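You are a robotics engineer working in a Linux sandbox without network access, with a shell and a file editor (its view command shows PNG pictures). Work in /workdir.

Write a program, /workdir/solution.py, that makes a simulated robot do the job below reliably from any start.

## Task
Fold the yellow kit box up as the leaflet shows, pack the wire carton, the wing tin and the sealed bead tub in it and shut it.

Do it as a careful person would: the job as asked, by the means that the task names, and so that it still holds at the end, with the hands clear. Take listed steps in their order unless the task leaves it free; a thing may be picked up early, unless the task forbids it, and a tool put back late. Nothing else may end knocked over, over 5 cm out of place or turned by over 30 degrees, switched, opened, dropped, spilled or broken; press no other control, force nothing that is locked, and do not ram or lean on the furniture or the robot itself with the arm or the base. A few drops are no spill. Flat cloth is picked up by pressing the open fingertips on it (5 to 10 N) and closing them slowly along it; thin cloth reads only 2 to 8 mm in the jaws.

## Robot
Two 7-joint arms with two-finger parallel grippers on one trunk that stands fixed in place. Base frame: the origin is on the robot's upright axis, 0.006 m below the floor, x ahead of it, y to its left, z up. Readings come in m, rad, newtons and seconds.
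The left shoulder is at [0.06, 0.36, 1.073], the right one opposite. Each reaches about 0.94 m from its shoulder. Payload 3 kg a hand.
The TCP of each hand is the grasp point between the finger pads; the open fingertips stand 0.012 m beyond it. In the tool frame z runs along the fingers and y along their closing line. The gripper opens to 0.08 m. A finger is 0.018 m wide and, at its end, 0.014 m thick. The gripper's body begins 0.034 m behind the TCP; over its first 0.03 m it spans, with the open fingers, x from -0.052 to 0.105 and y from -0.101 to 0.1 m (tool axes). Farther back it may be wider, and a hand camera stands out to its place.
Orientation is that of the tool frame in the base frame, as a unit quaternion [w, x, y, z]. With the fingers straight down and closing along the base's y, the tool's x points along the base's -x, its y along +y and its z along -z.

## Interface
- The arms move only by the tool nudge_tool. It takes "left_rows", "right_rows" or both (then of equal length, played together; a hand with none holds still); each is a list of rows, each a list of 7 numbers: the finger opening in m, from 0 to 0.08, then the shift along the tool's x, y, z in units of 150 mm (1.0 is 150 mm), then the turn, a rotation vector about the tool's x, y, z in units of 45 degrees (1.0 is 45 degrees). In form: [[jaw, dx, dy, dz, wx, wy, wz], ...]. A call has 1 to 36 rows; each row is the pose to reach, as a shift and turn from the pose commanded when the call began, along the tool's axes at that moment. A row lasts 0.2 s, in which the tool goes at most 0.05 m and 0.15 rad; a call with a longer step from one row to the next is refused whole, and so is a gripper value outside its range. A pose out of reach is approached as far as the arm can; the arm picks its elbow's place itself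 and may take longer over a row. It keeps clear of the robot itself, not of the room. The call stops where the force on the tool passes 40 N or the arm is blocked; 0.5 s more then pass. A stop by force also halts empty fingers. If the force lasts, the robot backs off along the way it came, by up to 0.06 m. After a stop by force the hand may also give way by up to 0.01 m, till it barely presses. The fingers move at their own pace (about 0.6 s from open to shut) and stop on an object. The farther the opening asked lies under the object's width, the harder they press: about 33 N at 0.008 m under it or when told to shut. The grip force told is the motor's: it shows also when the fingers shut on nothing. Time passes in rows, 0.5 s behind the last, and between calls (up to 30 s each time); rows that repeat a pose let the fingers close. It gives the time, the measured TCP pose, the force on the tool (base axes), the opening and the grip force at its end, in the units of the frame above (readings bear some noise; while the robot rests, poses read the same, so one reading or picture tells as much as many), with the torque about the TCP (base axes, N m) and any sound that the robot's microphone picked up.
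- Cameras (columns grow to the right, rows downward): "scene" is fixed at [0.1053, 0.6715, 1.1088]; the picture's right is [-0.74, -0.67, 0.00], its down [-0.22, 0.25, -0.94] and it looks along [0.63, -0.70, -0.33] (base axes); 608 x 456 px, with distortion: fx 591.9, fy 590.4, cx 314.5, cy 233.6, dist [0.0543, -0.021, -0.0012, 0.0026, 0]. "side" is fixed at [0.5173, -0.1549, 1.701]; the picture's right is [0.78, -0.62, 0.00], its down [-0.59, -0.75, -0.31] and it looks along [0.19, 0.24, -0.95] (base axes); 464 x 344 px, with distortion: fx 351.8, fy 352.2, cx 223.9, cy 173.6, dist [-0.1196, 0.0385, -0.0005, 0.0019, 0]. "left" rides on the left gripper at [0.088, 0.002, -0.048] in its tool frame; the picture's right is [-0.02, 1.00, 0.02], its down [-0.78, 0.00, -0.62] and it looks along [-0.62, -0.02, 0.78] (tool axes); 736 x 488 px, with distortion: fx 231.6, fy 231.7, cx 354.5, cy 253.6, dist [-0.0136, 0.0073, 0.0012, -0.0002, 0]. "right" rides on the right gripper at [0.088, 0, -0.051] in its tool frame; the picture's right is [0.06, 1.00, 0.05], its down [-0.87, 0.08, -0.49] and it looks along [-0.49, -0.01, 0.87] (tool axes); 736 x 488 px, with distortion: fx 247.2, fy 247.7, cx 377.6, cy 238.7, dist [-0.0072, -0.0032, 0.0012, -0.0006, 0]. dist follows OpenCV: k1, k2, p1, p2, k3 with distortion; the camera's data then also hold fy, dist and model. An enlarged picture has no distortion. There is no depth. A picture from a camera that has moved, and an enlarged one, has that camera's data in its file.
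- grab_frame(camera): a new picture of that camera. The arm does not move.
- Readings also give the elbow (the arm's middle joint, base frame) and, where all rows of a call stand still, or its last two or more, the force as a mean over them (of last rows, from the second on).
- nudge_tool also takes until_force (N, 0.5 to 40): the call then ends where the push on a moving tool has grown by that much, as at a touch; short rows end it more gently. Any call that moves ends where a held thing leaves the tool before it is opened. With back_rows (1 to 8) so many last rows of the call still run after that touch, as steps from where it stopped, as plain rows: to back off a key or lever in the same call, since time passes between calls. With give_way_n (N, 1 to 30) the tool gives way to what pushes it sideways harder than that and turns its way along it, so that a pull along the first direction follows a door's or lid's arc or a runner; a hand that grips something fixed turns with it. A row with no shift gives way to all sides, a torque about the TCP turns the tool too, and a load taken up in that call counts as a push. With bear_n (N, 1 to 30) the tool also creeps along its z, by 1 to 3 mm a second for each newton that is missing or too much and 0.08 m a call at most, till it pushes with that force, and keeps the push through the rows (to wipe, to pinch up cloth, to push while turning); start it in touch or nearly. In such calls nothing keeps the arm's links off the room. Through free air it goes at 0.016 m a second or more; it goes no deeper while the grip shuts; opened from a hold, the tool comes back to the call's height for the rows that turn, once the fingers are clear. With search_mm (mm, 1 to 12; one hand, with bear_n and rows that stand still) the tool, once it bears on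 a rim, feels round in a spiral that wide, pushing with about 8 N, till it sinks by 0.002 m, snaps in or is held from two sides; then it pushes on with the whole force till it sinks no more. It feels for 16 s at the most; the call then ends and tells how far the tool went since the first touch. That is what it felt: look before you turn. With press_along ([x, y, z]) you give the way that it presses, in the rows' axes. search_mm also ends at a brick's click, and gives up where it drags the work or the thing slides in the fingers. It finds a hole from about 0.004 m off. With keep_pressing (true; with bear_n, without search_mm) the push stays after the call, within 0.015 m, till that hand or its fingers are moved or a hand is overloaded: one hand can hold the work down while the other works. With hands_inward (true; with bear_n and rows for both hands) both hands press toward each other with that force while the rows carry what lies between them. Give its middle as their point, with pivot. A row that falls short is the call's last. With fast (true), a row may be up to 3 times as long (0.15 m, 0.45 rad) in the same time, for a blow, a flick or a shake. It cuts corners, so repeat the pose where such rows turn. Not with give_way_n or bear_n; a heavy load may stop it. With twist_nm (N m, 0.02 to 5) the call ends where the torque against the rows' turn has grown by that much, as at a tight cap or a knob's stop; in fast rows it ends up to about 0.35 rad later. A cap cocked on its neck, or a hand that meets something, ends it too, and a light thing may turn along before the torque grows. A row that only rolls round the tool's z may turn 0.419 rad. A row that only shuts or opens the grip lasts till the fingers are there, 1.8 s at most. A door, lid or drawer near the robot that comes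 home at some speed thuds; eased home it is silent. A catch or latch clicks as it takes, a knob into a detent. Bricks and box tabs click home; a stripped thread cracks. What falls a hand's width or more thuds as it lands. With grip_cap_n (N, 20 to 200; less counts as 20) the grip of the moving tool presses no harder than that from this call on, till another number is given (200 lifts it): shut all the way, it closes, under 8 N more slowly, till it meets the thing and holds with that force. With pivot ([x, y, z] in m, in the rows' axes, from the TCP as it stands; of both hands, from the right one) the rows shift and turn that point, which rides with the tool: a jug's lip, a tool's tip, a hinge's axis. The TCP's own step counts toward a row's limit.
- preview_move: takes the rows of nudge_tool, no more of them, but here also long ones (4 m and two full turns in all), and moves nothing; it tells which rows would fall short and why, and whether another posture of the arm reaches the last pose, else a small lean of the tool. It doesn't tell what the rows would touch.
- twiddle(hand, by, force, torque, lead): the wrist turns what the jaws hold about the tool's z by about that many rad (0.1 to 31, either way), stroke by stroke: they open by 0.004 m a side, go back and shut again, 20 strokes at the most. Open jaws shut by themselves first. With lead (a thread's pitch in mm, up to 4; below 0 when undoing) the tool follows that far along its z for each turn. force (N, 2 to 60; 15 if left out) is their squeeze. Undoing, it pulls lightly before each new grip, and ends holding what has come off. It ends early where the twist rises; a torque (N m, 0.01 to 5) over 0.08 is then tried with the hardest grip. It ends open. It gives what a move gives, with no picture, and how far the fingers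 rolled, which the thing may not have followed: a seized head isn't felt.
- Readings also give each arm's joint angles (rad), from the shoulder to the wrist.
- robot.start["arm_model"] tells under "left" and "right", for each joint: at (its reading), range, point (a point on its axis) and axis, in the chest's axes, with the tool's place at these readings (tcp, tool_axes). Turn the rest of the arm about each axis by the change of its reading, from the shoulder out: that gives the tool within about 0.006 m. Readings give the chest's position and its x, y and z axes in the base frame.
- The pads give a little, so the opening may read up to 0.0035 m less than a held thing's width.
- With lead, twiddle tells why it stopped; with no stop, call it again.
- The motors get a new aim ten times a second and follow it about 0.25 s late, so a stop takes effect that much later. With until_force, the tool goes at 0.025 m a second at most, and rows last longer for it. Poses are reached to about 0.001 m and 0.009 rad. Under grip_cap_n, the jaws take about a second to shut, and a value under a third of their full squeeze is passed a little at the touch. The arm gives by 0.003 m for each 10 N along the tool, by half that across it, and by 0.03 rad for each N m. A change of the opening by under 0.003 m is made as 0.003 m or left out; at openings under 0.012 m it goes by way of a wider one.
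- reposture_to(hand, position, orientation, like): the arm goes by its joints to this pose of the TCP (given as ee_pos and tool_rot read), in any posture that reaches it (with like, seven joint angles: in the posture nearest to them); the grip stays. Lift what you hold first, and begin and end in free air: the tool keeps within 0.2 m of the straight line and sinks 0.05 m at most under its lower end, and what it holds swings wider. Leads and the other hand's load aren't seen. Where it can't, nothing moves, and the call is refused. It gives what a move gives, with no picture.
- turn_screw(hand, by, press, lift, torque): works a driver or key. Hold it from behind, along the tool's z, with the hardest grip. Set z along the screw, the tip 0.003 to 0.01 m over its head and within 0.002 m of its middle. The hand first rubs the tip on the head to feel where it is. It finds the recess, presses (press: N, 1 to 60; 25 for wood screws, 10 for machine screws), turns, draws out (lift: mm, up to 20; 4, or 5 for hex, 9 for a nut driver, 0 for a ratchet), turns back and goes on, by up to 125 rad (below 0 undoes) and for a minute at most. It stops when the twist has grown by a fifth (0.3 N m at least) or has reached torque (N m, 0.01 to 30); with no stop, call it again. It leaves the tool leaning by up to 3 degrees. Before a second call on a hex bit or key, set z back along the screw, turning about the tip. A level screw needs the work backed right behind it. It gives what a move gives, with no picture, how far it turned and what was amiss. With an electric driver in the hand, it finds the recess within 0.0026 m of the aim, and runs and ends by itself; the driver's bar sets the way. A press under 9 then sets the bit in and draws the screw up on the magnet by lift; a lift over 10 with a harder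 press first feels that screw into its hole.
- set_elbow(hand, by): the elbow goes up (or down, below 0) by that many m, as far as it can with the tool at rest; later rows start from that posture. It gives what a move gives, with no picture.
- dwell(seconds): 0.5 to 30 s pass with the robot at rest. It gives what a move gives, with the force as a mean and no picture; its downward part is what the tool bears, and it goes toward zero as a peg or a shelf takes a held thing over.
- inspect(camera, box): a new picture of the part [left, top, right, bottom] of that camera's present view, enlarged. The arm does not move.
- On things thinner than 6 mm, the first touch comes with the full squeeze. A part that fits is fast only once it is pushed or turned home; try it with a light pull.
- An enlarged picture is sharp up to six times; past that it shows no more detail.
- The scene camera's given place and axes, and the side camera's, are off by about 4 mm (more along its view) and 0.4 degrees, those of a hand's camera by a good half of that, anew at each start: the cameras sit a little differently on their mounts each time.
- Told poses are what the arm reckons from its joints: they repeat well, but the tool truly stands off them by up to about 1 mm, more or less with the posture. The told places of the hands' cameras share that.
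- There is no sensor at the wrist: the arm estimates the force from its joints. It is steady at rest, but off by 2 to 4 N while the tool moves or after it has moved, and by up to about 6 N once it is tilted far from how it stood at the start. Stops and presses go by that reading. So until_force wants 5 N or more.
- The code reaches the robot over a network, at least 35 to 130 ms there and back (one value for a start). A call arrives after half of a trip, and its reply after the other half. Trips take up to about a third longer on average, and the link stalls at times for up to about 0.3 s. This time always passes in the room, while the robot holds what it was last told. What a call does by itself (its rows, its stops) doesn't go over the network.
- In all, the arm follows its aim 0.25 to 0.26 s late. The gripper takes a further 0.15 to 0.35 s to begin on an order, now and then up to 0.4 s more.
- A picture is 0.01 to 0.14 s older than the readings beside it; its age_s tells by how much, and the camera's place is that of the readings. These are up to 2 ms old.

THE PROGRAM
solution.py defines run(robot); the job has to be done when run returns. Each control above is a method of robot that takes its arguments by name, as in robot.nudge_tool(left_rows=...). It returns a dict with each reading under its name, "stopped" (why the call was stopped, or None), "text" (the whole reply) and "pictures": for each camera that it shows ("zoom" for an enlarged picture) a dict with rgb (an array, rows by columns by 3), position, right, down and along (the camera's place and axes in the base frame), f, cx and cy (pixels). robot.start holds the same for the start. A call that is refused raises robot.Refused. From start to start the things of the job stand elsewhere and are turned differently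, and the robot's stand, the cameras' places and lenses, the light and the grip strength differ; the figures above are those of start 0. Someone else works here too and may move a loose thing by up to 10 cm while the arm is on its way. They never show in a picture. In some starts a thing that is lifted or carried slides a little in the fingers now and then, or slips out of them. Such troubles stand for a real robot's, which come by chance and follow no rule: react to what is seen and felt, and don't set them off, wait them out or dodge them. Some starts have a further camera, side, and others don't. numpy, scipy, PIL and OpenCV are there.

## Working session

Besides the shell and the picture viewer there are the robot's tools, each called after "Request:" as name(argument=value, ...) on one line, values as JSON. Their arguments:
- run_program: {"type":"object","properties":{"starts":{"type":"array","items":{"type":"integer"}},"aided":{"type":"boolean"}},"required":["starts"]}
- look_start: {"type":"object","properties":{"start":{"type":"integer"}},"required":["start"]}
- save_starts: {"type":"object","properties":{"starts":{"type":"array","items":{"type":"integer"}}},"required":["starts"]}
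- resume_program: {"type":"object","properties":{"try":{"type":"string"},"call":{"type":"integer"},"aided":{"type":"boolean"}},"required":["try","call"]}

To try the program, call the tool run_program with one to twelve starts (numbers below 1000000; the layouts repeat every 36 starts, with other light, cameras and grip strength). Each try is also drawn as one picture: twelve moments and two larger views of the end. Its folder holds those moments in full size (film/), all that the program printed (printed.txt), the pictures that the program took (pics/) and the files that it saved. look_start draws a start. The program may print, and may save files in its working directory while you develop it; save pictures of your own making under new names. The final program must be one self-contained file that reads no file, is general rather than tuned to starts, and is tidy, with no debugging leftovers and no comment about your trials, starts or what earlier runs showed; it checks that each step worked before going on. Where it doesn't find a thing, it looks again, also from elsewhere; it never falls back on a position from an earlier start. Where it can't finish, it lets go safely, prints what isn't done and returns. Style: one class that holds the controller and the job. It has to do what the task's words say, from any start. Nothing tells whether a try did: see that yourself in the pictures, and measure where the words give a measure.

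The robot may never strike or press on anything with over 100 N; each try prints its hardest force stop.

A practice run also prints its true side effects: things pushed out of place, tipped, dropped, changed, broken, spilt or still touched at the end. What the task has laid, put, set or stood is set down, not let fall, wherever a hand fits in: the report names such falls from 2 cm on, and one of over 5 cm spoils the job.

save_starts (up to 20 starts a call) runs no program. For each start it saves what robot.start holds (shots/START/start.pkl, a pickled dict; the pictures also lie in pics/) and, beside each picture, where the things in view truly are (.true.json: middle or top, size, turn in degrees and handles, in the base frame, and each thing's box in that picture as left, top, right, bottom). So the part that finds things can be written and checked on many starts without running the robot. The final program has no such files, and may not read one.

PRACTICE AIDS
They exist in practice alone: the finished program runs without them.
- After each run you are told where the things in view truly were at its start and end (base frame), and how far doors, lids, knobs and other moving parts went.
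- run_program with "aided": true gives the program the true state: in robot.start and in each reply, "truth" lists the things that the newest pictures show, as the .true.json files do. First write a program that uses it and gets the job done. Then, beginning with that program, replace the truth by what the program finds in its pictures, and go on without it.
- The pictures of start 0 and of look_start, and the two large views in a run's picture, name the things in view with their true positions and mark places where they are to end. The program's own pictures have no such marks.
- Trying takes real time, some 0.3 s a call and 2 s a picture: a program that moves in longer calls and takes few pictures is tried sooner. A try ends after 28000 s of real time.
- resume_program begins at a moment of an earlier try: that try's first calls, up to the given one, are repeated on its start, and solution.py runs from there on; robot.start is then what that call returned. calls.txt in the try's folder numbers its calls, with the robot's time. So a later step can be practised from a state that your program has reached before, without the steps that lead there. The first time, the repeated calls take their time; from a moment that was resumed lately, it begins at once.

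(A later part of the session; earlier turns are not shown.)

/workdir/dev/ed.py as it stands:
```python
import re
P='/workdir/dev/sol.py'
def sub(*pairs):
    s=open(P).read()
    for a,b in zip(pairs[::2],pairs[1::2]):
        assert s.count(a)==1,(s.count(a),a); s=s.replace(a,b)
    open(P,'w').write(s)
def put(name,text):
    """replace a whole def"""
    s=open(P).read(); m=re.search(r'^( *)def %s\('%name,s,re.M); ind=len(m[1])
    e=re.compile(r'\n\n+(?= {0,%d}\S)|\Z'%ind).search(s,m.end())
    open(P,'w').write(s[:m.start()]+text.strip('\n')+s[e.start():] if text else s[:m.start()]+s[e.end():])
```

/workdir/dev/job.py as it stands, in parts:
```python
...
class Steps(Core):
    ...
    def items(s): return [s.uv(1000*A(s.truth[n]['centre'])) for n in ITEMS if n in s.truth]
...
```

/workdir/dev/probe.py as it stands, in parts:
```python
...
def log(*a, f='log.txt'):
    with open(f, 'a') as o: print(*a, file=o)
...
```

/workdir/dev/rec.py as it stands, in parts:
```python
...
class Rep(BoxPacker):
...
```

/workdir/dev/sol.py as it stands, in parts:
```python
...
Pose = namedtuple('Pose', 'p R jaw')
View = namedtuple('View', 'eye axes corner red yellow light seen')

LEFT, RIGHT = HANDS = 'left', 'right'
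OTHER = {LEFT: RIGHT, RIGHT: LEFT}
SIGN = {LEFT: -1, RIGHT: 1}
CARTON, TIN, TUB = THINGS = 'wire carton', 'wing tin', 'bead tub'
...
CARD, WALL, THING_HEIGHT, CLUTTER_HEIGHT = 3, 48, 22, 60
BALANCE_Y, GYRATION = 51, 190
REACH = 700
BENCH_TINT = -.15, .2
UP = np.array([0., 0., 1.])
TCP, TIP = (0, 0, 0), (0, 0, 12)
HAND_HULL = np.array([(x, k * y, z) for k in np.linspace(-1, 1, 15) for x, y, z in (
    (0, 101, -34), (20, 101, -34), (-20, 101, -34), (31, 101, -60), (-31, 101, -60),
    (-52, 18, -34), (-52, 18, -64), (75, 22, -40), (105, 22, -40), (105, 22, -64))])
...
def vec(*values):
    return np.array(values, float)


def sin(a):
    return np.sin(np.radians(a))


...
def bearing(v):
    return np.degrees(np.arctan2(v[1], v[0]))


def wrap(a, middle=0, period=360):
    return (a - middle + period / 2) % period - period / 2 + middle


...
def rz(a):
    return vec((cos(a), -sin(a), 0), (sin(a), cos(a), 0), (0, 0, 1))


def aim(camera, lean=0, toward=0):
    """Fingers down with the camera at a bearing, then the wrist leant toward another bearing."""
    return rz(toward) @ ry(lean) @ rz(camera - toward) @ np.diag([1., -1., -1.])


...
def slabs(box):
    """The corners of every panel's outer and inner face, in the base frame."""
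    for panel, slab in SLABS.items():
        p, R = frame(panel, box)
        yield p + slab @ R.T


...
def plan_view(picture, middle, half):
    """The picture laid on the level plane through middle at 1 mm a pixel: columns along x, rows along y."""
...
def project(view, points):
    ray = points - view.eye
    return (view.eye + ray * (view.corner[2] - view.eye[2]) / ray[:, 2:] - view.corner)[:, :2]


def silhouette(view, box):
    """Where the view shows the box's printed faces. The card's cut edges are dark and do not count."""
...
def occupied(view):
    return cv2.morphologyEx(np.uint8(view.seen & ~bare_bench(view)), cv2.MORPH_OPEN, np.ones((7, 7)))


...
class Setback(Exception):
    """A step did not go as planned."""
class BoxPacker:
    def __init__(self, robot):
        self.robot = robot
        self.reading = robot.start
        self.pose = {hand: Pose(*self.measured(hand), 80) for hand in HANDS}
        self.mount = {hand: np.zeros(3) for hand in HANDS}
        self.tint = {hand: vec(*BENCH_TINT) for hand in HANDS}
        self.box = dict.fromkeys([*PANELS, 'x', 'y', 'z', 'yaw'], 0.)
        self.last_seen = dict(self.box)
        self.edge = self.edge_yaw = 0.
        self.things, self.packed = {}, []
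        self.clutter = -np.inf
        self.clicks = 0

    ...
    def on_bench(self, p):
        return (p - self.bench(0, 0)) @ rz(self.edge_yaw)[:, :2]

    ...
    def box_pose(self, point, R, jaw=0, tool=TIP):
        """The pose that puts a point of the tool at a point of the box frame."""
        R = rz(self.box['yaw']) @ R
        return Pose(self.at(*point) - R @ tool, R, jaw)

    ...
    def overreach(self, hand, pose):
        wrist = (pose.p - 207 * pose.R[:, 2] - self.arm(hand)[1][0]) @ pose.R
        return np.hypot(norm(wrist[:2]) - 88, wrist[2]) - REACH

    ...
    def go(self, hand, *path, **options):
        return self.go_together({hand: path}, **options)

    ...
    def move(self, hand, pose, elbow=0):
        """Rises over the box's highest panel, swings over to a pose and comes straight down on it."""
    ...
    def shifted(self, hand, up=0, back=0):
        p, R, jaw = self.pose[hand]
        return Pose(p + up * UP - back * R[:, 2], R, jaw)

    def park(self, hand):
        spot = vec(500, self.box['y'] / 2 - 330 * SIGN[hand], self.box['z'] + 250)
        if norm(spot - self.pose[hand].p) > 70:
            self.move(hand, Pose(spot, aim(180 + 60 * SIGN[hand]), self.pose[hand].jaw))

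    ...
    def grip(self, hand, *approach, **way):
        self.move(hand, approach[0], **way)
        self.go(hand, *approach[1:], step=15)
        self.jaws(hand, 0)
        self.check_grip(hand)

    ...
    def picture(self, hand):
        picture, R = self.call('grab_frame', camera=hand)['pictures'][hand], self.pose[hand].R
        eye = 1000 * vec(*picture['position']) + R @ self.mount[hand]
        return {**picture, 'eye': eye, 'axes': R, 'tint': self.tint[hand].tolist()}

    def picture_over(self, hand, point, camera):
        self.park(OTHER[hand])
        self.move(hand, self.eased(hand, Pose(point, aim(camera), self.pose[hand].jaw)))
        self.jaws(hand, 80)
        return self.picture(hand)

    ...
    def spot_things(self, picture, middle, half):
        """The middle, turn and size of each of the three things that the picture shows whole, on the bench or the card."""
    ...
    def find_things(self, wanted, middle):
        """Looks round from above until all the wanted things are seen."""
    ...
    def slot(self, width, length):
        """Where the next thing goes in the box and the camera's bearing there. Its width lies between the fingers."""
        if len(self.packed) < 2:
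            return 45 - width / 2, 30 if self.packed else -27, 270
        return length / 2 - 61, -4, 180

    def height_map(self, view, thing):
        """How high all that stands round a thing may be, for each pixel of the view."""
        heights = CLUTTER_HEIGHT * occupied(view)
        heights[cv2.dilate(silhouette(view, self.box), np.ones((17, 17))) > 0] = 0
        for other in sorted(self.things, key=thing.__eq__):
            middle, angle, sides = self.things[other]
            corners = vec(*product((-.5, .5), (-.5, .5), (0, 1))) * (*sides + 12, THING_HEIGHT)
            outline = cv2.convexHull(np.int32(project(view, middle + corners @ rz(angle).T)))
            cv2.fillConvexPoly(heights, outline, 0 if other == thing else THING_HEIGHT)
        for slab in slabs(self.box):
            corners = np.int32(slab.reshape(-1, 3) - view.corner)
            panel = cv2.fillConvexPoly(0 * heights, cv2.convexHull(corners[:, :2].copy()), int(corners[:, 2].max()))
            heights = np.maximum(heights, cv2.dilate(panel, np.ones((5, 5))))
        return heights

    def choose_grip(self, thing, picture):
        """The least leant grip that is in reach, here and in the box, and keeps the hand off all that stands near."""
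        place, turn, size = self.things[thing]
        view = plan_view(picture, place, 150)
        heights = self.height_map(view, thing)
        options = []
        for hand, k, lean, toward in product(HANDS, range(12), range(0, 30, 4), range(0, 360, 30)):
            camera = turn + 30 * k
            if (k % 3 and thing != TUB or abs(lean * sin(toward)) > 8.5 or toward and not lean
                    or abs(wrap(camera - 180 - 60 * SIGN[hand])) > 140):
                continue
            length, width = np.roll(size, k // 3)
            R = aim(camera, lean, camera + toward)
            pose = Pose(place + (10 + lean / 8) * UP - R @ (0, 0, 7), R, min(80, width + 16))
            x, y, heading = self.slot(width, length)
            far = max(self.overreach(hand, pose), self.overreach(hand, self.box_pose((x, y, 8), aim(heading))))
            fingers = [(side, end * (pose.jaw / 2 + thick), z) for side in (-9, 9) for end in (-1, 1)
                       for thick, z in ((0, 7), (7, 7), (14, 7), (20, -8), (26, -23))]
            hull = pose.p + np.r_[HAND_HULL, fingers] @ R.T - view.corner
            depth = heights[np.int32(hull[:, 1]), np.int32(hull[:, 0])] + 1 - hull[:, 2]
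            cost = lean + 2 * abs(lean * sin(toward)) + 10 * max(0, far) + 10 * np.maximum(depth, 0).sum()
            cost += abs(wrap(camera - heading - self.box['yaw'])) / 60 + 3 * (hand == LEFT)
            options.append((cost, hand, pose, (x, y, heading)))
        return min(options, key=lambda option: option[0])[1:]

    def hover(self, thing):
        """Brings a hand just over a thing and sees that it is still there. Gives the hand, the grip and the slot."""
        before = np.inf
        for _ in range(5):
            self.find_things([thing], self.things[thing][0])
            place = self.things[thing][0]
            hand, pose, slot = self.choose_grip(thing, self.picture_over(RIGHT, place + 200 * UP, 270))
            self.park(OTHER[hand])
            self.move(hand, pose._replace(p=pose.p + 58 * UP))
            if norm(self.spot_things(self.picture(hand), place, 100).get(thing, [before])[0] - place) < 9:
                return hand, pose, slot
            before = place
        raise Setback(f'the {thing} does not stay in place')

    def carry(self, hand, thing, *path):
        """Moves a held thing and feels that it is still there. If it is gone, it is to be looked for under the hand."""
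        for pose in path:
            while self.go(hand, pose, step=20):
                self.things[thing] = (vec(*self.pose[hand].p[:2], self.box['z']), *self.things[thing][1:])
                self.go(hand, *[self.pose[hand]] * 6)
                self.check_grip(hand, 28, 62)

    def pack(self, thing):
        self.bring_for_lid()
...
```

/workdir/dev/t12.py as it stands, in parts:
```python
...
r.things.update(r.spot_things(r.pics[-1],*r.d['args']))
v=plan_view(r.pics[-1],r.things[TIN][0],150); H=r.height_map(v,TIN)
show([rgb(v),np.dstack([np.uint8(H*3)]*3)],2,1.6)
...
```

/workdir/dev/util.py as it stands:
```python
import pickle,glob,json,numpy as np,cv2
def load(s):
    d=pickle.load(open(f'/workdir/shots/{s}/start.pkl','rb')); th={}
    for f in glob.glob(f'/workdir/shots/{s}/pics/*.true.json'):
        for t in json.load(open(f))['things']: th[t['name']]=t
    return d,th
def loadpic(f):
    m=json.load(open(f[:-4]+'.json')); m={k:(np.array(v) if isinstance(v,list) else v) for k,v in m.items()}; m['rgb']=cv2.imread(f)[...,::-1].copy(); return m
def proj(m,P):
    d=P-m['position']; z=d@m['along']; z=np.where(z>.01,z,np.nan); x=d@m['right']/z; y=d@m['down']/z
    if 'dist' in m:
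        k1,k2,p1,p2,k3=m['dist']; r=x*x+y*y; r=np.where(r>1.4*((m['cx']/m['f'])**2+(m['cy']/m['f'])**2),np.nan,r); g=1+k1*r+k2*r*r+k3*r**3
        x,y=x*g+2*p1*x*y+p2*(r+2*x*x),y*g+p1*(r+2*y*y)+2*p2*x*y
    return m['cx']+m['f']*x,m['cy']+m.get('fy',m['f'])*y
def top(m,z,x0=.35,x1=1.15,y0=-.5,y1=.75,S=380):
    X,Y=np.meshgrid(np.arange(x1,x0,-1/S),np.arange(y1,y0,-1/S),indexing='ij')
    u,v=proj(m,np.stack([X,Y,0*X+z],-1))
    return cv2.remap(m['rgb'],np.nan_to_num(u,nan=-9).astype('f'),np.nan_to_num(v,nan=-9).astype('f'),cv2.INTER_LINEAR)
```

View /workdir/pics/m.png

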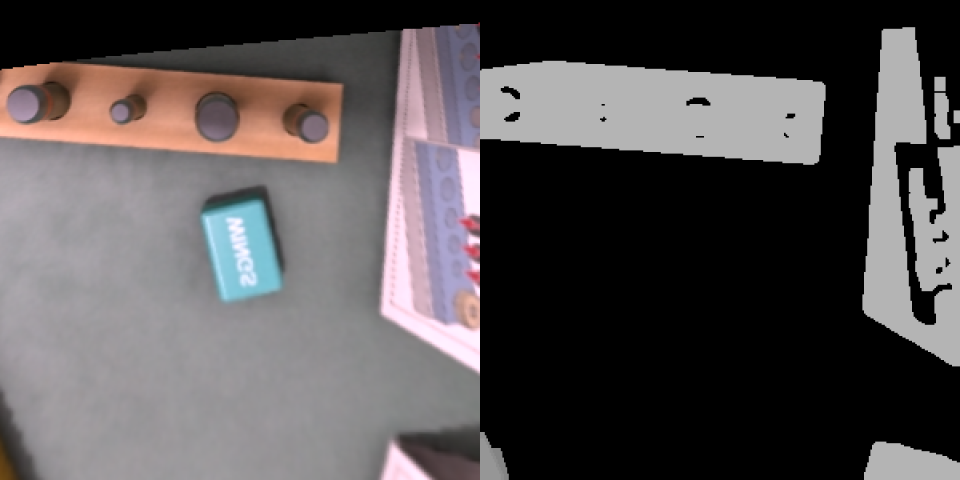

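```bash
cd /workdir && ls runs/069_start15 | head -80 | tr '\n' ' '; ls runs/069_start15/pics | tail -20; dev/L '069_start15' | tail -40; python3 - <<'E'
import pickle
d=pickle.load(open('/workdir/runs/069_start15/spot_404.pkl','rb'))
for k,o in d['items'].items(): print(o)
E
```

```text
calls.txt film film.png full.txt log.txt look_007.pkl look_018.pkl look_044.pkl look_055.pkl look_072.pkl look_088.pkl look_107.pkl look_140.pkl look_178.pkl look_205.pkl look_221.pkl look_250.pkl look_269.pkl look_285.pkl look_313.pkl look_329.pkl look_367.pkl look_400.pkl look_422.pkl look_444.pkl look_466.pkl pics printed.txt q.txt solution.py spot_029.pkl spot_032.pkl spot_333.pkl spot_336.pkl spot_344.pkl spot_371.pkl spot_379.pkl spot_404.pkl spot_426.pkl spot_448.pkl state_107.pkl state_140.pkl state_178.pkl state_205.pkl state_250.pkl state_269.pkl state_313.pkl state_32.pkl state_367.pkl state_400.pkl state_72.pkl 474_right.json
474_right.png
478_right.json
478_right.png
489_left.json
489_left.png
493_left.json
493_left.png
497_right.json
497_right.png
501_right.json
501_right.png
512_left.json
512_left.png
515_left.json
515_left.png
522_scene.json
522_scene.png
523_side.json
523_side.png
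== 140 t=312 fold the right ears in
 178 look 529,115,-85 err 1.0 -1.1 -0.0 le=68/70 ri=75/75 rbe=94/96 rfe=80/82
== 178 t=404 raise the front wall
 205 look 528,114,-85 err -0.0 -1.1 0.2 fr=52/52 le=70/71 ri=75/75
== 205 t=461 roll the inner wall over
 221 look 592,120,-36 err -0.0 -0.1 -0.6 le=70/71
 250 look 587,122,-36 err 1.0 0.4 0.4 fr=89/90
== 250 t=542 click the tabs home
 ! 260 lock_front:722 go r F13 o0.0 e7 heard: click, click
 269 look 586,123,-36 err 0.5 -0.1 0.4
== 269 t=577 raise the back wall
 285 look 589,120,31 err -0.7 -0.3 0.2
 313 look 588,120,31 err -0.7 1.2 0.2 ba=40/40 fl=48/46
== 313 t=670 pack the bead tub
 329 look 615,123,66 err -1.2 0.7 -0.0
 333 spot carton [ 1.1 -0.6] 1 [1. 2.]
 336 spot carton [1.3 0.5] 1 [2. 4.] tub [-0.1  0.8] 22 [-1. -1.]
 344 spot tub [-0.1 -0.2] 22 [2. 2.]
 ! 357 pack:868 go r F1 o42.6 g17 e4 touch
 367 look 615,123,66 err -1.2 0.7 -0.0 ba=40/39
== 367 t=758 pack the wire carton
 371 spot carton [ 1.6 -0.9] 1 [2. 2.] tin [-0.2 -1.7] -0 [-1. -1.]
 379 spot carton [ 0.  -0.2] 1 [1. 2.]
 ! 390 pack:868 go r F1 o45.9 g19 e2 touch
 400 look 615,123,66 err -1.2 1.2 -0.0 ba=40/39
== 400 t=807 pack the wing tin
 404 spot tin [-0.2 -1.6] -0 [ 1. -1.]
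412 pack:851 hover:835 reposture_to was refused: it found no way there; nothing moved
 SETBACK 412 ['pack:851', 'hover:835'] reposture_to was refused: it found no way there; nothing moved
 422 look 615,123,66 err -1.2 0.7 -0.0 ba=40/39
 426 spot tin [-0.4 -1.6] -0 [ 1. -1.]
434 pack:851 hover:835 reposture_to was refused: it found no way there; nothing moved
 SETBACK 434 ['pack:851', 'hover:835'] reposture_to was refused: it found no way there; nothing moved
 444 look 615,123,66 err -1.2 0.7 -0.2 ba=40/39
 448 spot tin [-0.3 -1.7] -0 [ 2. -1.]
456 pack:851 hover:835 reposture_to was refused: it found no way there; nothing moved
 SETBACK 456 ['pack:851', 'hover:835'] reposture_to was refused: it found no way there; nothing moved
 466 look 615,123,66 err -1.2 0.7 -0.2 ba=40/39
END 472 t=906
  x=616 y=122 z=734 ya=66 lbe=92 le=90 ba=39 fl=46 ri=89 rbe=95 fr=89 to=81 lfe=90 rfe=90 in=98
{'name': 'wire carton', 'centre': [0.595, 0.154, 0.746], 'size': [0.047, 0.047, 0.019], 'yaw': -24.0, 'tilt': 0, 'foot_top_z': [0.737, 0.756]}
{'name': 'yellow kit box inside', 'top': [0.615, 0.123, 0.737], 'size': [0.126, 0.106], 'yaw': 66.0}
{'name': 'wing tin', 'centre': [0.835, -0.024, 0.743], 'size': [0.056, 0.039, 0.018], 'yaw': 77.0, 'tilt': 0, 'foot_top_z': [0.734, 0.751]}
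{'name': 'sealed bead tub', 'centre': [0.648, 0.133, 0.747], 'size': [0.044, 0.044, 0.021], 'yaw': -166.0, 'tilt': 0, 'foot_top_z': [0.737, 0.758]}
{'name': 'round punch', 'centre': [0.675, -0.116, 0.765], 'size': [0.026, 0.026, 0.053], 'yaw': -86.0, 'tilt': 0, 'foot_top_z': [0.739, 0.792]}
{'name': 'punch stand', 'centre': [0.747, -0.111, 0.742], 'size': [0.046, 0.291, 0.017], 'yaw': -86.0, 'tilt': 0, 'foot_top_z': [0.734, 0.751]}
{'name': 'guide plate', 'centre': [0.652, -0.339, 0.741], 'size': [0.229, 0.049, 0.015], 'yaw': -89.0, 'tilt': 0, 'foot_top_z': [0.734, 0.748]}
{'name': 'cutter die', 'centre': [0.751, -0.286, 0.758], 'size': [0.228, 0.059, 0.049], 'yaw': -80.0, 'tilt': 0, 'foot_top_z': [0.734, 0.783]}
{'name': 'can strip', 'centre': [0.845, -0.292, 0.746], 'size': [0.199, 0.041, 0.001], 'yaw': -83.0, 'tilt': 0, 'foot_top_z': [0.746, 0.747]}
{'name': 'strip rest', 'centre': [0.845, -0.292, 0.74], 'size': [0.128, 0.051, 0.012], 'yaw': -83.0, 'tilt': 0, 'foot_top_z': [0.734, 0.746]}
```

```bash
cd /workdir/dev && python3 - <<'E'
from ed import *
put('height_map','''
    def height_map(self, view, thing):
        """The function that tells, for points near a thing, how high whatever else stands there may be."""
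        shapes = {}
        for other, (middle, angle, sides) in self.things.items():
            corners = vec(*product((-.5, .5), (-.5, .5), (0, 1))) * (*sides + 12, THING_HEIGHT)
            shapes[other] = cv2.convexHull(np.int32(project(view, middle + corners @ rz(angle).T)))
        rows, columns = np.indices(view.seen.shape)
        clutter = occupied(view) & (self.on_bench(view.corner + np.dstack([columns, rows, 0 * rows]))[..., 0] > 10)
        clutter[cv2.dilate(silhouette(view, self.box), np.ones((17, 17))) > 0] = 0
        for shape in shapes.values():
            cv2.fillConvexPoly(clutter, shape, 0)
        clutter = cv2.morphologyEx(clutter, cv2.MORPH_CLOSE, np.ones((21, 21)))
        heights = np.maximum(THING_HEIGHT * clutter, CLUTTER_HEIGHT * cv2.erode(clutter, np.ones((11, 11))))
        for other in set(shapes) - {thing}:
            cv2.fillConvexPoly(heights, shapes[other], THING_HEIGHT)
        for slab in slabs(self.box):
            corners = np.int32(slab.reshape(-1, 3) - view.corner)
            panel = cv2.fillConvexPoly(0 * heights, cv2.convexHull(corners[:, :2].copy()), int(corners[:, 2].max()))
            heights = np.maximum(heights, cv2.dilate(panel, np.ones((5, 5))))
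        return lambda points: heights[tuple(np.int32(points - view.corner).T[1::-1])]
''')
put('choose_grip','''
    def clash(self, hand, pose, height):
        """How far a pose is out of reach, and how deep the hand would lie in what stands near."""
        fingers = [(side, end * (pose.jaw / 2 + thick), z) for side in (-9, 9) for end in (-1, 1)
                   for thick, z in ((0, 7), (7, 7), (14, 7), (20, -8), (26, -23))]
        hull = pose.p + np.r_[HAND_HULL, fingers] @ pose.R.T
        return max(0, self.overreach(hand, pose)) + np.maximum(self.box['z'] + 1 + height(hull) - hull[:, 2], 0).sum()

    def best_grip(self, thing, place, height):
        """The least leant grip that is in reach, here and in the box, keeps the hand clear and has not failed yet."""
        _, turn, size = self.things[thing]
        grips = []
        for hand, k, lean, toward in product(HANDS, range(12), range(0, 30, 4), range(0, 360, 30)):
            camera = turn + 30 * k
            if (k % 3 and thing != TUB or abs(lean * sin(toward)) > 8.5 or toward and not lean
                    or abs(wrap(camera - 180 - 60 * SIGN[hand])) > 140):
                continue
            length, width = np.roll(size, k // 3)
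            R = aim(camera, lean, camera + toward)
            pose = Pose(place + (10 + lean / 8) * UP - R @ (0, 0, 7), R, min(80, width + 16))
            x, y, heading = self.slot(width, length)
            clash = self.clash(hand, pose, height) + max(0, self.overreach(hand, self.box_pose((x, y, 8), aim(heading))))
            cost = 10 * clash + lean + 2 * abs(lean * sin(toward)) + abs(wrap(camera - heading - self.box['yaw'])) / 60
            cost += 3 * (hand == LEFT) + 30 * sum(norm(old.p - pose.p) < 15 and norm(old.R - R) < .6 for old in self.tried)
            grips.append(Grip(cost, clash, hand, pose, (x, y, heading)))
        return min(grips, key=lambda grip: grip.cost)

    def slide_free(self, thing, height):
        """Slides a thing that cannot be gripped where it lies, under the fingertips, to where it can."""
        place, turn, size = self.things[thing]
        foot = place + vec(*product((-.45, 0, .45), (-.45, 0, .45), [0])) * (*size, 0) @ rz(turn).T
        strokes = (rz(heading) @ (length, 0, 0) for heading, length in product(range(0, 360, 20), (40, 70)))
        strokes = [stroke for stroke in strokes
                   if not height(np.linspace(foot, foot + stroke, 8)[1:]).any() and self.on_bench(place + stroke)[0] > 50]
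        if not strokes:
            raise Setback(f'the {thing} is hemmed in')
        stroke = min(strokes, key=lambda way: sum(self.best_grip(thing, place + k * way, height).cost for k in (.7, 1)))
        press = lambda R, part=0, z=16: Pose(place + part * stroke + z * UP - R @ TIP, R, 0)
        ways = [(lean, hand, aim(180 + 60 * SIGN[hand] + camera, lean, toward)) for hand, camera, lean, toward
                in product(HANDS, range(-120, 121, 30), range(0, 30, 4), range(120, 241, 20))]
        _, hand, R = min(ways, key=lambda way: way[0] + 10 * sum(self.clash(way[1], press(way[2], k), height) for k in (0, .5, 1)))
        self.hover(hand, press(R), thing)
''')
sub("View = namedtuple('View', 'eye axes corner red yellow light seen')\n","View = namedtuple('View', 'eye axes corner red yellow light seen')\nGrip = namedtuple('Grip', 'cost clash hand pose slot')\n",
"self.things, self.packed = {}, []","self.things, self.packed, self.tried = {}, [], []")
E
cat > t13.py <<'E'
from rec import *
import re,time
from util import load
class Rob: start=load(16)[0]
def one(a):
    run,n,thing=a
    r=Rep(f'{run}/spot_{n:03d}.pkl'); r.robot=Rob; r.tried=[]
    f=r.spot_things(r.pics[-1],*r.d['args'])
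    if thing not in f: return ''
    r.things[thing]=f[thing]; place=f[thing][0]
    v=plan_view(r.pics[-1],place,220); H=r.height_map(v,thing); g=r.best_grip(thing,place,H)
    return f"{run[-11:]} {n} {thing[5:]} {place[:2].round()} cost {g.cost:.0f} clash {g.clash:.1f} {g.hand[0]} cam {bearing(g.pose.R[:,0]):.0f} lean {np.degrees(np.arccos(min(1,-g.pose.R[2,2]))):.0f} far {r.overreach(g.hand,g.pose):.0f}" if g.cost>15 else ''
jobs=[]
for run in sorted(glob.glob('/workdir/runs/06[1679]_*')):
    thing=None
    for l in open(run+'/log.txt'):
        if m:=re.match(r'== .* pack the (.*)',l): thing=m[1]
        elif thing and (m:=re.match(r' (\d+) spot',l)): jobs.append((run,int(m[1]),thing)); thing=None
from multiprocessing import Pool
print(len(jobs))
for x in Pool(2).map(one,jobs):
    if x: print(x)
E
time python3 t13.py
```

```text
62
/061_start6 445 tin [794.   4.] cost 28 clash 0.0 l cam 161 lean 12 far -1
/061_start8 403 tub [ 902. -153.] cost 136 clash 10.6 r cam -0 lean 28 far 11
066_start10 371 tin [ 707. -165.] cost 16 clash 0.0 r cam -45 lean 8 far -99
067_start13 381 tin [632. -85.] cost 68 clash 3.2 l cam 71 lean 16 far -63
/067_start4 397 tin [862. -99.] cost 196 clash 16.3 r cam -152 lean 16 far 16
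/067_start5 369 carton [735. -95.] cost 25 clash 0.0 r cam 13 lean 8 far -49
/067_start5 417 tub [ 807. -103.] cost 38 clash 1.5 r cam -90 lean 8 far -7
069_start15 404 tin [835. -26.] cost 447 clash 41.1 l cam 168 lean 16 far 38
069_start17 443 carton [831. -68.] cost 116 clash 8.3 r cam -174 lean 16 far 8
069_start18 429 carton [ 824. -300.] cost 41 clash 1.9 r cam -105 lean 8 far -29
real	0m3.705s
user	0m6.374s
sys	0m0.582s
```

```bash
cd /workdir/dev && python3 - <<'E'
from ed import *
put('clash','''
    def clash(self, hand, pose, height):
        """The cost of how far a pose is out of reach and how deep the hand would lie in what stands near."""
        fingers = [(side, end * (pose.jaw / 2 + thick), z) for side in (-9, 9) for end in (-1, 1)
                   for thick, z in ((0, 7), (7, 7), (14, 7), (20, -8), (26, -23))]
        hull = pose.p + np.r_[HAND_HULL, fingers] @ pose.R.T
        depth = self.box['z'] + 1 + height(hull) - hull[:, 2]
        return 10 * (max(0, self.overreach(hand, pose)) + np.maximum(depth, 0).sum())
''')
put('best_grip','''
    def best_grip(self, thing, place, height):
        """The least leant grip that is in reach, here and in the box, keeps the hand clear and was not tried yet."""
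        _, turn, size = self.things[thing]
        plans = []
        for hand, k, lean, toward in product(HANDS, range(12), range(0, 30, 4), range(0, 360, 30)):
            camera = turn + 30 * k
            if (k % 3 and thing != TUB or abs(lean * sin(toward)) > 8.5 or toward and not lean
                    or abs(wrap(camera - 180 - 60 * SIGN[hand])) > 140):
                continue
            length, width = np.roll(size, k // 3)
            R = aim(camera, lean, camera + toward)
            pose = Pose(place + (10 + lean / 8) * UP - R @ (0, 0, 7), R, min(80, width + 16))
            x, y, heading = self.slot(width, length)
            cost = self.clash(hand, pose, height) + 10 * max(0, self.overreach(hand, self.box_pose((x, y, 8), aim(heading))))
            cost += lean + 2 * abs(lean * sin(toward)) + abs(wrap(camera - heading - self.box['yaw'])) / 60
            cost += 3 * (hand == LEFT) + 30 * sum(norm(old.p - pose.p) < 15 and norm(old.R - R) < .6 for old in self.tried)
            plans.append(Plan(cost, hand, pose, (x, y, heading), None))
        return min(plans, key=lambda plan: plan.cost)
''')
put('slide_free','''
    def slides(self, thing, height):
        """The ways to slide a thing under the shut fingers, over free bench, to where it is best gripped."""
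        place, turn, size = self.things[thing]
        foot = place + vec(*product((-.45, 0, .45), (-.45, 0, .45), [0])) * (*size, 0) @ rz(turn).T
        strokes = (rz(heading) @ (50, 0, 0) for heading in range(0, 360, 20))
        free = [(self.best_grip(thing, place + .8 * stroke, height).cost, stroke) for stroke in strokes
                if not height(np.linspace(foot, foot + stroke, 6)[1:]).any() and self.on_bench(place + stroke)[0] > 50]
        for (cost, stroke), hand, camera, lean, toward in product(
                sorted(free, key=lambda entry: entry[0])[:2], HANDS, range(-120, 121, 30), range(0, 36, 5), range(120, 241, 20)):
            R = aim(180 + 60 * SIGN[hand] + camera, lean, toward)
            lowest = (*np.clip(-20 * R[2, :2], -1, 1) * (8, 12), 12)
            pose = Pose(place - stroke / 10 + 16 * UP - R @ lowest, R, 0)
            clash = max(self.clash(hand, pose._replace(p=pose.p + part * stroke), height) for part in (0, .5, 1))
            yield Plan(SLIDE_COST + cost + clash + lean / 2 + abs(camera) / 60, hand, pose, None, stroke)
''')
put('hover','''
    def hover(self, thing):
        """Brings a hand just over a thing and sees that it is still there. A thing that is hemmed in is slid out first."""
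        before = np.inf
        for _ in range(7):
            self.find_things([thing], self.things[thing][0])
            place = self.things[thing][0]
            height = self.height_map(plan_view(self.picture_over(RIGHT, place + 200 * UP, 270), place, 220), thing)
            grip = self.best_grip(thing, place, height)
            slides = self.slides(thing, height) if grip.cost > SLIDE_COST else ()
            _, hand, pose, slot, stroke = min([grip, *slides], key=lambda plan: plan.cost)
            self.park(OTHER[hand])
            self.move(hand, pose._replace(p=pose.p + 58 * UP))
            if norm(self.spot_things(self.picture(hand), place, 100).get(thing, [before])[0] - place) < 9:
                if slot:
                    return hand, pose, slot
                self.go(hand, self.shifted(hand, -46))
                if self.go(hand, self.shifted(hand, -18), step=2, until_force=5):
                    self.go(hand, self.pose[hand]._replace(p=self.pose[hand].p + stroke - UP), step=6)
                self.go(hand, self.shifted(hand, 40))
            before = place
        raise Setback(f'the {thing} does not stay in place')
''')
sub("Grip = namedtuple('Grip', 'cost clash hand pose slot')","Plan = namedtuple('Plan', 'cost hand pose slot stroke')",
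"REACH = 700\n","REACH = 700\nSLIDE_COST = 60\n",
"""            self.park(OTHER[hand])
            self.move(hand, pose._replace(p=pose.p + 58 * UP))
""","""            self.tried.append(pose)
            self.park(OTHER[hand])
            self.move(hand, pose._replace(p=pose.p + 58 * UP))
""")
s=open('t13.py').read()
a=s.index('    return f"{run'); b=s.index('jobs=[]')
s=s[:a]+'''    d=lambda g:f" | cost {g.cost:.0f} {g.hand[0]} cam {bearing(g.pose.R[:,0]):.0f} lean {np.degrees(np.arccos(min(1,-g.pose.R[2,2]))):.0f}>{bearing(-g.pose.R[:,2]):.0f} far {r.overreach(g.hand,g.pose):.0f} {g.stroke}"
    t=time.process_time()
    return f"{run[-11:]} {n} {thing[5:]} {place[:2].round()}"+d(g)+d(min(r.slides(thing,H),key=lambda p:p.cost,default=g))+f' {time.process_time()-t:.1f}s' if g.cost>30 else ''
'''+s[b:]
open('t13.py','w').write(s)
E
time python3 t13.py; ls ../runs/067_start4/state* ../runs/069_start17/state* ../runs/061_start8/state* | tr '\n' ' '; grep -h '== .*pack' ../runs/067_start4/log.txt ../runs/069_start17/log.txt ../runs/061_start8/log.txt
```

```text
62
/061_start8 403 tub [ 902. -153.] | cost 136 r cam -0 lean 28>180 far 11 None | cost 151 r cam -0 lean 35>180 far 5 [-50.   0.   0.] 1.7s
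067_start13 381 tin [632. -85.] | cost 68 l cam 71 lean 16>-140 far -63 None | cost 61 l cam 120 lean 0>-180 far -52 [-25.   43.3   0. ] 0.6s
/067_start4 397 tin [862. -99.] | cost 196 r cam -152 lean 16>177 far 16 None | cost 84 r cam -117 lean 30>180 far -3 [-50.   0.   0.] 0.9s
/067_start5 417 tub [ 807. -103.] | cost 38 r cam -90 lean 8>150 far -7 None | cost 67 r cam -120 lean 10>140 far -2 [-38.3  32.1   0. ] 1.7s
069_start15 404 tin [835. -26.] | cost 447 l cam 168 lean 16>137 far 38 None | cost 119 r cam -176 lean 35>160 far -3 [-38.3  32.1   0. ] 0.8s
069_start17 443 carton [831. -68.] | cost 116 r cam -174 lean 16>155 far 8 None | cost 75 r cam -148 lean 20>180 far -4 [-47.  -17.1   0. ] 0.9s
069_start18 429 carton [ 824. -300.] | cost 41 r cam -105 lean 8>135 far -29 None | cost 64 r cam -120 lean 0>-180 far -11 [-38.3  32.1   0. ] 0.8s
../runs/061_start8/state_124.pkl ../runs/061_start8/state_157.pkl ../runs/061_start8/state_195.pkl ../runs/061_start8/state_222.pkl ../runs/061_start8/state_267.pkl ../runs/061_start8/state_28.pkl ../runs/061_start8/state_281.pkl ../runs/061_start8/state_325.pkl ../runs/061_start8/state_370.pkl ../runs/061_start8/state_399.pkl ../runs/061_start8/state_426.pkl ../runs/061_start8/state_475.pkl ../runs/061_start8/state_90.pkl ../runs/067_start4/state_104.pkl ../runs/067_start4/state_137.pkl ../runs/067_start4/state_175.pkl ../runs/067_start4/state_202.pkl ../runs/067_start4/state_247.pkl ../runs/067_start4/state_261.pkl ../runs/067_start4/state_29.pkl ../runs/067_start4/state_305.pkl ../runs/067_start4/state_358.pkl ../runs/067_start4/state_393.pkl ../runs/067_start4/state_425.pkl ../runs/067_start4/state_491.pkl ../runs/067_start4/state_69.pkl ../runs/069_start17/state_115.pkl ../runs/069_start17/state_148.pkl ../runs/069_start17/state_186.pkl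 ../runs/069_start17/state_213.pkl ../runs/069_start17/state_259.pkl ../runs/069_start17/state_278.pkl ../runs/069_start17/state_29.pkl ../runs/069_start17/state_322.pkl ../runs/069_start17/state_375.pkl ../runs/069_start17/state_439.pkl ../runs/069_start17/state_471.pkl ../runs/069_start17/state_536.pkl ../runs/069_start17/state_80.pkl == 305 t=669 pack the bead tub
== 358 t=757 pack the wire carton
== 393 t=812 pack the wing tin
== 322 t=704 pack the bead tub
== 375 t=789 pack the wing tin
== 439 t=890 pack the wire carton
== 325 t=690 pack the wing tin
== 370 t=768 pack the wire carton
== 399 t=817 pack the bead tub
real	0m8.098s
user	0m14.167s
sys	0m0.632s
```

```bash
cd /workdir/dev && python3 - <<'E'
from ed import *
sub("range(0, 36, 5), range(120","range(0, 46, 5), range(120")
E
./B state=069_start15:400 stop=wings
```

```text
(no output)
```

Request:
resume_program(try="069_start15", call=400, aided=true)

```text
start 15: the program ran to its end; ended at 943 s after 89 calls; force stops 0; side effects: none; picture: runs/070_start15/film.png
truly, at the start (base frame, m): yellow kit box middle [0.709, 0.189, 0.735], turned 10.0 degrees; wire carton middle [0.742, -0.027, 0.743], turned -109.0 degrees; yellow kit box inside top [0.709, 0.191, 0.737], turned 10.0 degrees; wing tin middle [0.835, -0.024, 0.743], turned 77.0 degrees; sealed bead tub middle [0.622, -0.038, 0.744], turned -22.0 degrees; round punch middle [0.626, -0.12, 0.765], turned -86.0 degrees; round punch middle [0.675, -0.116, 0.765], turned -86.0 degrees; yellow kit box left lid wing middle [0.589, 0.357, 0.735], turned to 0.0 degrees (shut 90.0, open 0.0); round punch middle [0.723, -0.113, 0.765], turned -86.0 degrees; yellow kit box left back ear middle [0.596, 0.264, 0.735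], turned to 0.0 degrees (shut 90.0, open 0.0); round punch middle [0.771, -0.109, 0.765], turned -86.0 degrees; punch stand middle [0.747, -0.111, 0.742], turned -86.0 degrees; guide plate middle [0.652, -0.339, 0.741], turned -89.0 degrees; yellow kit box left side middle [0.612, 0.172, 0.735], turned to -0.0 degrees (shut 90.0, open 0.0); cutter die middle [0.751, -0.286, 0.758], turned -80.0 degrees; yellow kit box lid middle [0.677, 0.37, 0.735], turned to 0.0 degrees (shut 90.0, open 0.0)
truly, at the end (base frame, m): yellow kit box middle [0.616, 0.122, 0.735], turned 66.0 degrees; wire carton middle [0.595, 0.154, 0.746], turned -24.0 degrees; yellow kit box inside top [0.615, 0.123, 0.737], turned 66.0 degrees; wing tin middle [0.835, -0.024, 0.743], turned 77.0 degrees; sealed bead tub middle [0.648, 0.133, 0.747], turned -166.0 degrees; yellow kit box right lid wing middle [0.506, 0.269, 0.808], turned to 0.2 degrees (shut 90.0, open 0.0); yellow kit box lid flap middle [0.424, 0.208, 0.866], turned to 45.9 degrees (shut 90.0, open 0.0); yellow kit box lid middle [0.472, 0.187, 0.806], turned to 0.1 degrees (shut 90.0, open 0.0); round punch middle [0.626, -0.12, 0.765], turned -86.0 degrees; guide plate middle [0.652, -0.339, 0.741], turned -89.0 degrees; yellow kit box right back ear middle [0.577, 0.196, 0.758], turned to 95.3 degrees (shut 90.0, open 0.0); round punch middle [0.675, -0.116, 0.765], turned -86.0 degrees; yellow kit box back wall middle [0.535, 0.159, 0.75], turned to 39.0 degrees (shut 90.0, open 0.0); yellow kit box right side middle [0.648, 0.192, 0.758], turned to 89.0 degrees (shut 90.0, open 0.0); yellow kit box left lid wing middle [0.434, 0.106, 0.808], turned to 0.2 degrees (shut 90.0, open 0.0); cutter die middle [0.751, -0.286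, 0.758], turned -80.0 degrees
truly, parts that move: yellow kit box left lid wing turns from 90 (shut) to 0 (open) degrees: 0 at the start, 0 to 0.2 on the way, 0.2 at the end; yellow kit box left back ear turns from 90 (shut) to 0 (open) degrees: 0 at the start, 0 to 156.8 on the way, 92.2 at the end; yellow kit box left side turns from 90 (shut) to 0 (open) degrees: -0 at the start, -0 to 119.8 on the way, 89.9 at the end; yellow kit box lid turns from 90 (shut) to 0 (open) degrees: 0 at the start, -2.6 to 11 on the way, 0.1 at the end; yellow kit box back wall turns from 90 (shut) to 0 (open) degrees: -0 at the start, -1.5 to 40 on the way, 39 at the end; yellow kit box lid flap turns from 90 (shut) to 0 (open) degrees: 0 at the start, -2.8 to 50.7 on the way, 45.9 at the end; yellow kit box right side turns from 90 (shut) to 0 (open) degrees: -0 at the start, -0 to 134.1 on the way, 89 at the end; yellow kit box right back ear turns from 90 (shut) to 0 (open) degrees: 0 at the start, 0 to 161.4 on the way, 95.3 at the end
Not done: pack the wing tin, and all after it (the hand would hit the bench).
```

```bash
cd /workdir && dev/L '070_start15' | tail -30; dev/F 070_start15 400 425 q | cut -c1-200
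```

```text
# 070_start15
== 400 t=807 pack the wing tin
 404 spot tin [ 0.  -1.9] -0 [ 1. -1.]
 414 spot tin [-1.4 -0.9] -1 [-1. -0.]
 SETBACK 415 ['pack:885', 'hover:869'] the hand would hit the bench
 427 look 615,123,66 err -1.2 0.7 -0.0 ba=40/39
 431 spot tin [-0.4 -1.9] 0 [ 2. -1.]
 441 spot tin [-1.3 -0.8] -0 [-1. -0.]
 SETBACK 442 ['pack:885', 'hover:869'] the hand would hit the bench
 454 look 615,123,66 err -1.2 0.7 -0.0 ba=40/39
 458 spot tin [-0.1 -2. ] -0 [ 2. -1.]
 468 spot tin [-1.2 -1.3] -1 [-0. -1.]
 SETBACK 469 ['pack:885', 'hover:869'] the hand would hit the bench
 481 look 615,123,66 err -1.2 0.7 -0.0 ba=40/39
END 487 t=943
  x=616 y=122 z=734 ya=66 fl=46 to=81 rbe=95 lbe=92 ba=39 le=90 ri=89 in=98 lfe=90 fr=89 rfe=90
401 ('left', [-0.06, -0.2, -0.02, 2.54, -0.0, 0.8, -1.12], [499.0, 392.0, 985.0], [1.0, -1.3, 0.2])
402 ('right', [0.39, 0.93, 0.03, 0.97, -0.03, 0.94, -1.15], [831.0, -27.0, 984.0], [1.8, 1.5, -1.3])
403 ('right', [0.39, 0.92, 0.03, 0.97, -0.03, 0.94, -1.15], [831.0, -28.0, 984.0], [1.8, 1.5, -1.2])
404
405 ('right', [0.39, 0.98, 0.03, 0.95, -0.04, 0.92, -1.15], [832.0, -28.0, 950.0], [1.0, 0.9, -1.0])
406 ('right', [0.39, 1.0, 0.03, 0.96, -0.04, 0.89, -1.15], [832.0, -27.0, 934.0], [1.0, 1.1, -1.5])
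407 ('right', [0.39, 1.0, 0.03, 0.96, -0.04, 0.89, -1.15], [832.0, -27.0, 934.0], [0.8, 1.0, -1.7])
408
409 ('right', [0.39, 0.98, 0.04, 0.96, -0.04, 0.92, -1.15], [832.0, -28.0, 948.0], [0.7, 0.9, -2.9])
410 ('right', [0.26, -0.17, -0.05, 2.51, -0.01, 0.8, -0.83], [500.0, -269.0, 984.0], [1.7, 0.8, 0.7])
411 ('left', [-0.06, -0.2, -0.02, 2.54, -0.0, 0.8, -1.12], [500.0, 391.0, 984.0], [-0.9, -0.7, 1.1])
412 ('left', [-0.16, 1.28, 1.03, 1.15, -1.25, 0.46, -2.18], [834.0, -35.0, 948.0], [-0.1, 2.7, -0.9])
413 ('left', [-0.06, 1.47, 0.91, 1.0, -1.28, 0.32, -2.2], [834.0, -36.0, 827.0], [0.1, 2.2, 0.8])
414
415 ('left', [-0.01, 1.58, 0.9, 0.88, -1.25, 0.29, -2.26], [834.0, -34.0, 781.0], [-0.6, 0.5, 0.3])
416 ('right', [0.26, -0.17, -0.05, 2.51, -0.01, 0.8, -0.83], [500.0, -268.0, 984.0], [1.2, 0.7, -0.3])
417 ('right', [0.2, -0.26, 0.0, 2.44, 0.0, 0.96, -0.84], [500.0, -269.0, 1040.0], [1.0, 0.5, -1.6])
418 ('left', [-0.01, 1.58, 0.9, 0.88, -1.25, 0.29, -2.26], [834.0, -35.0, 781.0], [0.9, 0.8, -0.1])
419 ('left', [-0.14, 1.34, 0.79, 1.22, -1.37, 0.2, -2.0], [805.0, -10.0, 819.0], [1.0, 1.1, -0.4])
420 ('left', [-0.26, 1.14, 0.96, 1.38, -1.27, 0.36, -2.07], [804.0, -10.0, 949.0], [1.0, 1.3, 0.6])
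421 ('left', [-0.07, -0.2, 0.0, 2.53, 0.0, 0.8, -1.12], [500.0, 392.0, 984.0], [1.0, -0.1, 1.5])
422 ('left', [0.41, 0.1, -0.0, 2.09, -0.0, 0.95, -1.6], [578.0, 139.0, 1015.0], [0.2, 0.0, 1.3])
423 ('left', [0.41, 0.1, -0.0, 2.09, -0.0, 0.95, -1.6], [578.0, 139.0, 1015.0], [0.7, -0.1, 1.1])
424
425 ('left', [0.52, 0.11, -0.11, 2.09, 0.01, 0.95, 1.53], [578.0, 139.0, 1015.0], [2.1, -1.4, -0.3])
```

```bash
cd /workdir/dev && python3 - <<'E'
from ed import *
sub("range(0, 46, 5), range(120","range(0, 41, 5), range(120",
"place - stroke / 10 + 16 * UP - R @ lowest","place - stroke / 10 + 13 * UP - R @ lowest",
"""                self.go(hand, self.shifted(hand, -46))
                if self.go(hand, self.shifted(hand, -18), step=2, until_force=5):
""","""                self.go(hand, self.shifted(hand, -44))
                if self.go(hand, pose, pose, step=1.5, until_force=5):
""",
"lean / 2 + abs(camera) / 60, hand","lean / 2 + abs(camera) / 60 + 10 * (hand == LEFT), hand")
E
python3 t13.py; ./B state=069_start15:400 stop=wings
```

```text
62
/061_start8 403 tub [ 902. -153.] | cost 136 r cam -0 lean 28>180 far 11 None | cost 141 r cam -37 lean 40>180 far 4 [-50.   0.   0.] 1.6s
067_start13 381 tin [632. -85.] | cost 68 l cam 71 lean 16>-140 far -63 None | cost 61 r cam -120 lean 0>-180 far -145 [-25.   43.3   0. ] 0.6s
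/067_start4 397 tin [862. -99.] | cost 196 r cam -152 lean 16>177 far 16 None | cost 84 r cam -117 lean 30>180 far -2 [-50.   0.   0.] 0.9s
/067_start5 417 tub [ 807. -103.] | cost 38 r cam -90 lean 8>150 far -7 None | cost 67 r cam -120 lean 10>140 far -2 [-38.3  32.1   0. ] 1.6s
069_start15 404 tin [835. -26.] | cost 447 l cam 168 lean 16>137 far 38 None | cost 141 l cam -172 lean 40>140 far 2 [-8.7 49.2  0. ] 0.8s
069_start17 443 carton [831. -68.] | cost 116 r cam -174 lean 16>155 far 8 None | cost 75 r cam -148 lean 20>180 far -3 [-47.  -17.1   0. ] 0.9s
069_start18 429 carton [ 824. -300.] | cost 41 r cam -105 lean 8>135 far -29 None | cost 67 r cam -120 lean 5>120 far -12 [-38.3  32.1   0. ] 0.8s
```

Request:
resume_program(try="069_start15", call=400, aided=true)

```text
start 15: the program ran to its end; ended at 941 s after 89 calls; force stops 0; side effects: none; picture: runs/071_start15/film.png
truly, at the start (base frame, m): yellow kit box middle [0.709, 0.189, 0.735], turned 10.0 degrees; wire carton middle [0.742, -0.027, 0.743], turned -109.0 degrees; yellow kit box inside top [0.709, 0.191, 0.737], turned 10.0 degrees; wing tin middle [0.835, -0.024, 0.743], turned 77.0 degrees; sealed bead tub middle [0.622, -0.038, 0.744], turned -22.0 degrees; round punch middle [0.626, -0.12, 0.765], turned -86.0 degrees; round punch middle [0.675, -0.116, 0.765], turned -86.0 degrees; yellow kit box left lid wing middle [0.589, 0.357, 0.735], turned to 0.0 degrees (shut 90.0, open 0.0); round punch middle [0.723, -0.113, 0.765], turned -86.0 degrees; yellow kit box left back ear middle [0.596, 0.264, 0.735], turned to 0.0 degrees (shut 90.0, open 0.0); round punch middle [0.771, -0.109, 0.765], turned -86.0 degrees; punch stand middle [0.747, -0.111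, 0.742], turned -86.0 degrees; guide plate middle [0.652, -0.339, 0.741], turned -89.0 degrees; yellow kit box left side middle [0.612, 0.172, 0.735], turned to -0.0 degrees (shut 90.0, open 0.0); cutter die middle [0.751, -0.286, 0.758], turned -80.0 degrees; yellow kit box lid middle [0.677, 0.37, 0.735], turned to 0.0 degrees (shut 90.0, open 0.0)
truly, at the end (base frame, m): yellow kit box middle [0.616, 0.122, 0.735], turned 66.0 degrees; wire carton middle [0.595, 0.154, 0.746], turned -24.0 degrees; yellow kit box inside top [0.615, 0.123, 0.737], turned 66.0 degrees; wing tin middle [0.835, -0.024, 0.743], turned 77.0 degrees; sealed bead tub middle [0.648, 0.133, 0.747], turned -166.0 degrees; yellow kit box right lid wing middle [0.506, 0.269, 0.808], turned to 0.2 degrees (shut 90.0, open 0.0); yellow kit box lid flap middle [0.424, 0.208, 0.866], turned to 45.9 degrees (shut 90.0, open 0.0); yellow kit box lid middle [0.472, 0.187, 0.806], turned to 0.1 degrees (shut 90.0, open 0.0); round punch middle [0.626, -0.12, 0.765], turned -86.0 degrees; guide plate middle [0.652, -0.339, 0.741], turned -89.0 degrees; yellow kit box right back ear middle [0.577, 0.196, 0.758], turned to 95.3 degrees (shut 90.0, open 0.0); round punch middle [0.675, -0.116, 0.765], turned -86.0 degrees; yellow kit box back wall middle [0.535, 0.159, 0.75], turned to 39.0 degrees (shut 90.0, open 0.0); yellow kit box right side middle [0.648, 0.192, 0.758], turned to 89.0 degrees (shut 90.0, open 0.0); yellow kit box left lid wing middle [0.434, 0.106, 0.808], turned to 0.2 degrees (shut 90.0, open 0.0); cutter die middle [0.751, -0.286, 0.758], turned -80.0 degrees
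truly, parts that move: yellow kit box left lid wing turns from 90 (shut) to 0 (open) degrees: 0 at the start, 0 to 0.2 on the way, 0.2 at the end; yellow kit box left back ear turns from 90 (shut) to 0 (open) degrees: 0 at the start, 0 to 92.2 on the way, 92.2 at the end; yellow kit box left side turns from 90 (shut) to 0 (open) degrees: -0 at the start, -0 to 89.9 on the way, 89.9 at the end; yellow kit box lid turns from 90 (shut) to 0 (open) degrees: 0 at the start, 0 to 0.1 on the way, 0.1 at the end; yellow kit box lid flap turns from 90 (shut) to 0 (open) degrees: 45.9 at the start, 45.9 to 45.9 on the way, 45.9 at the end; yellow kit box right lid wing turns from 90 (shut) to 0 (open) degrees: 0.2 at the start, 0.2 to 0.2 on the way, 0.2 at the end; yellow kit box wall top turns from 90 (shut) to 0 (open) degrees: 80.6 at the start, 80.6 to 80.6 on the way, 80.6 at the end; yellow kit box right back ear turns from 90 (shut) to 0 (open) degrees: 95.3 at the start, 95.3 to 95.3 on the way, 95.3 at the end
Not done: pack the wing tin, and all after it (the hand would hit the bench).
```

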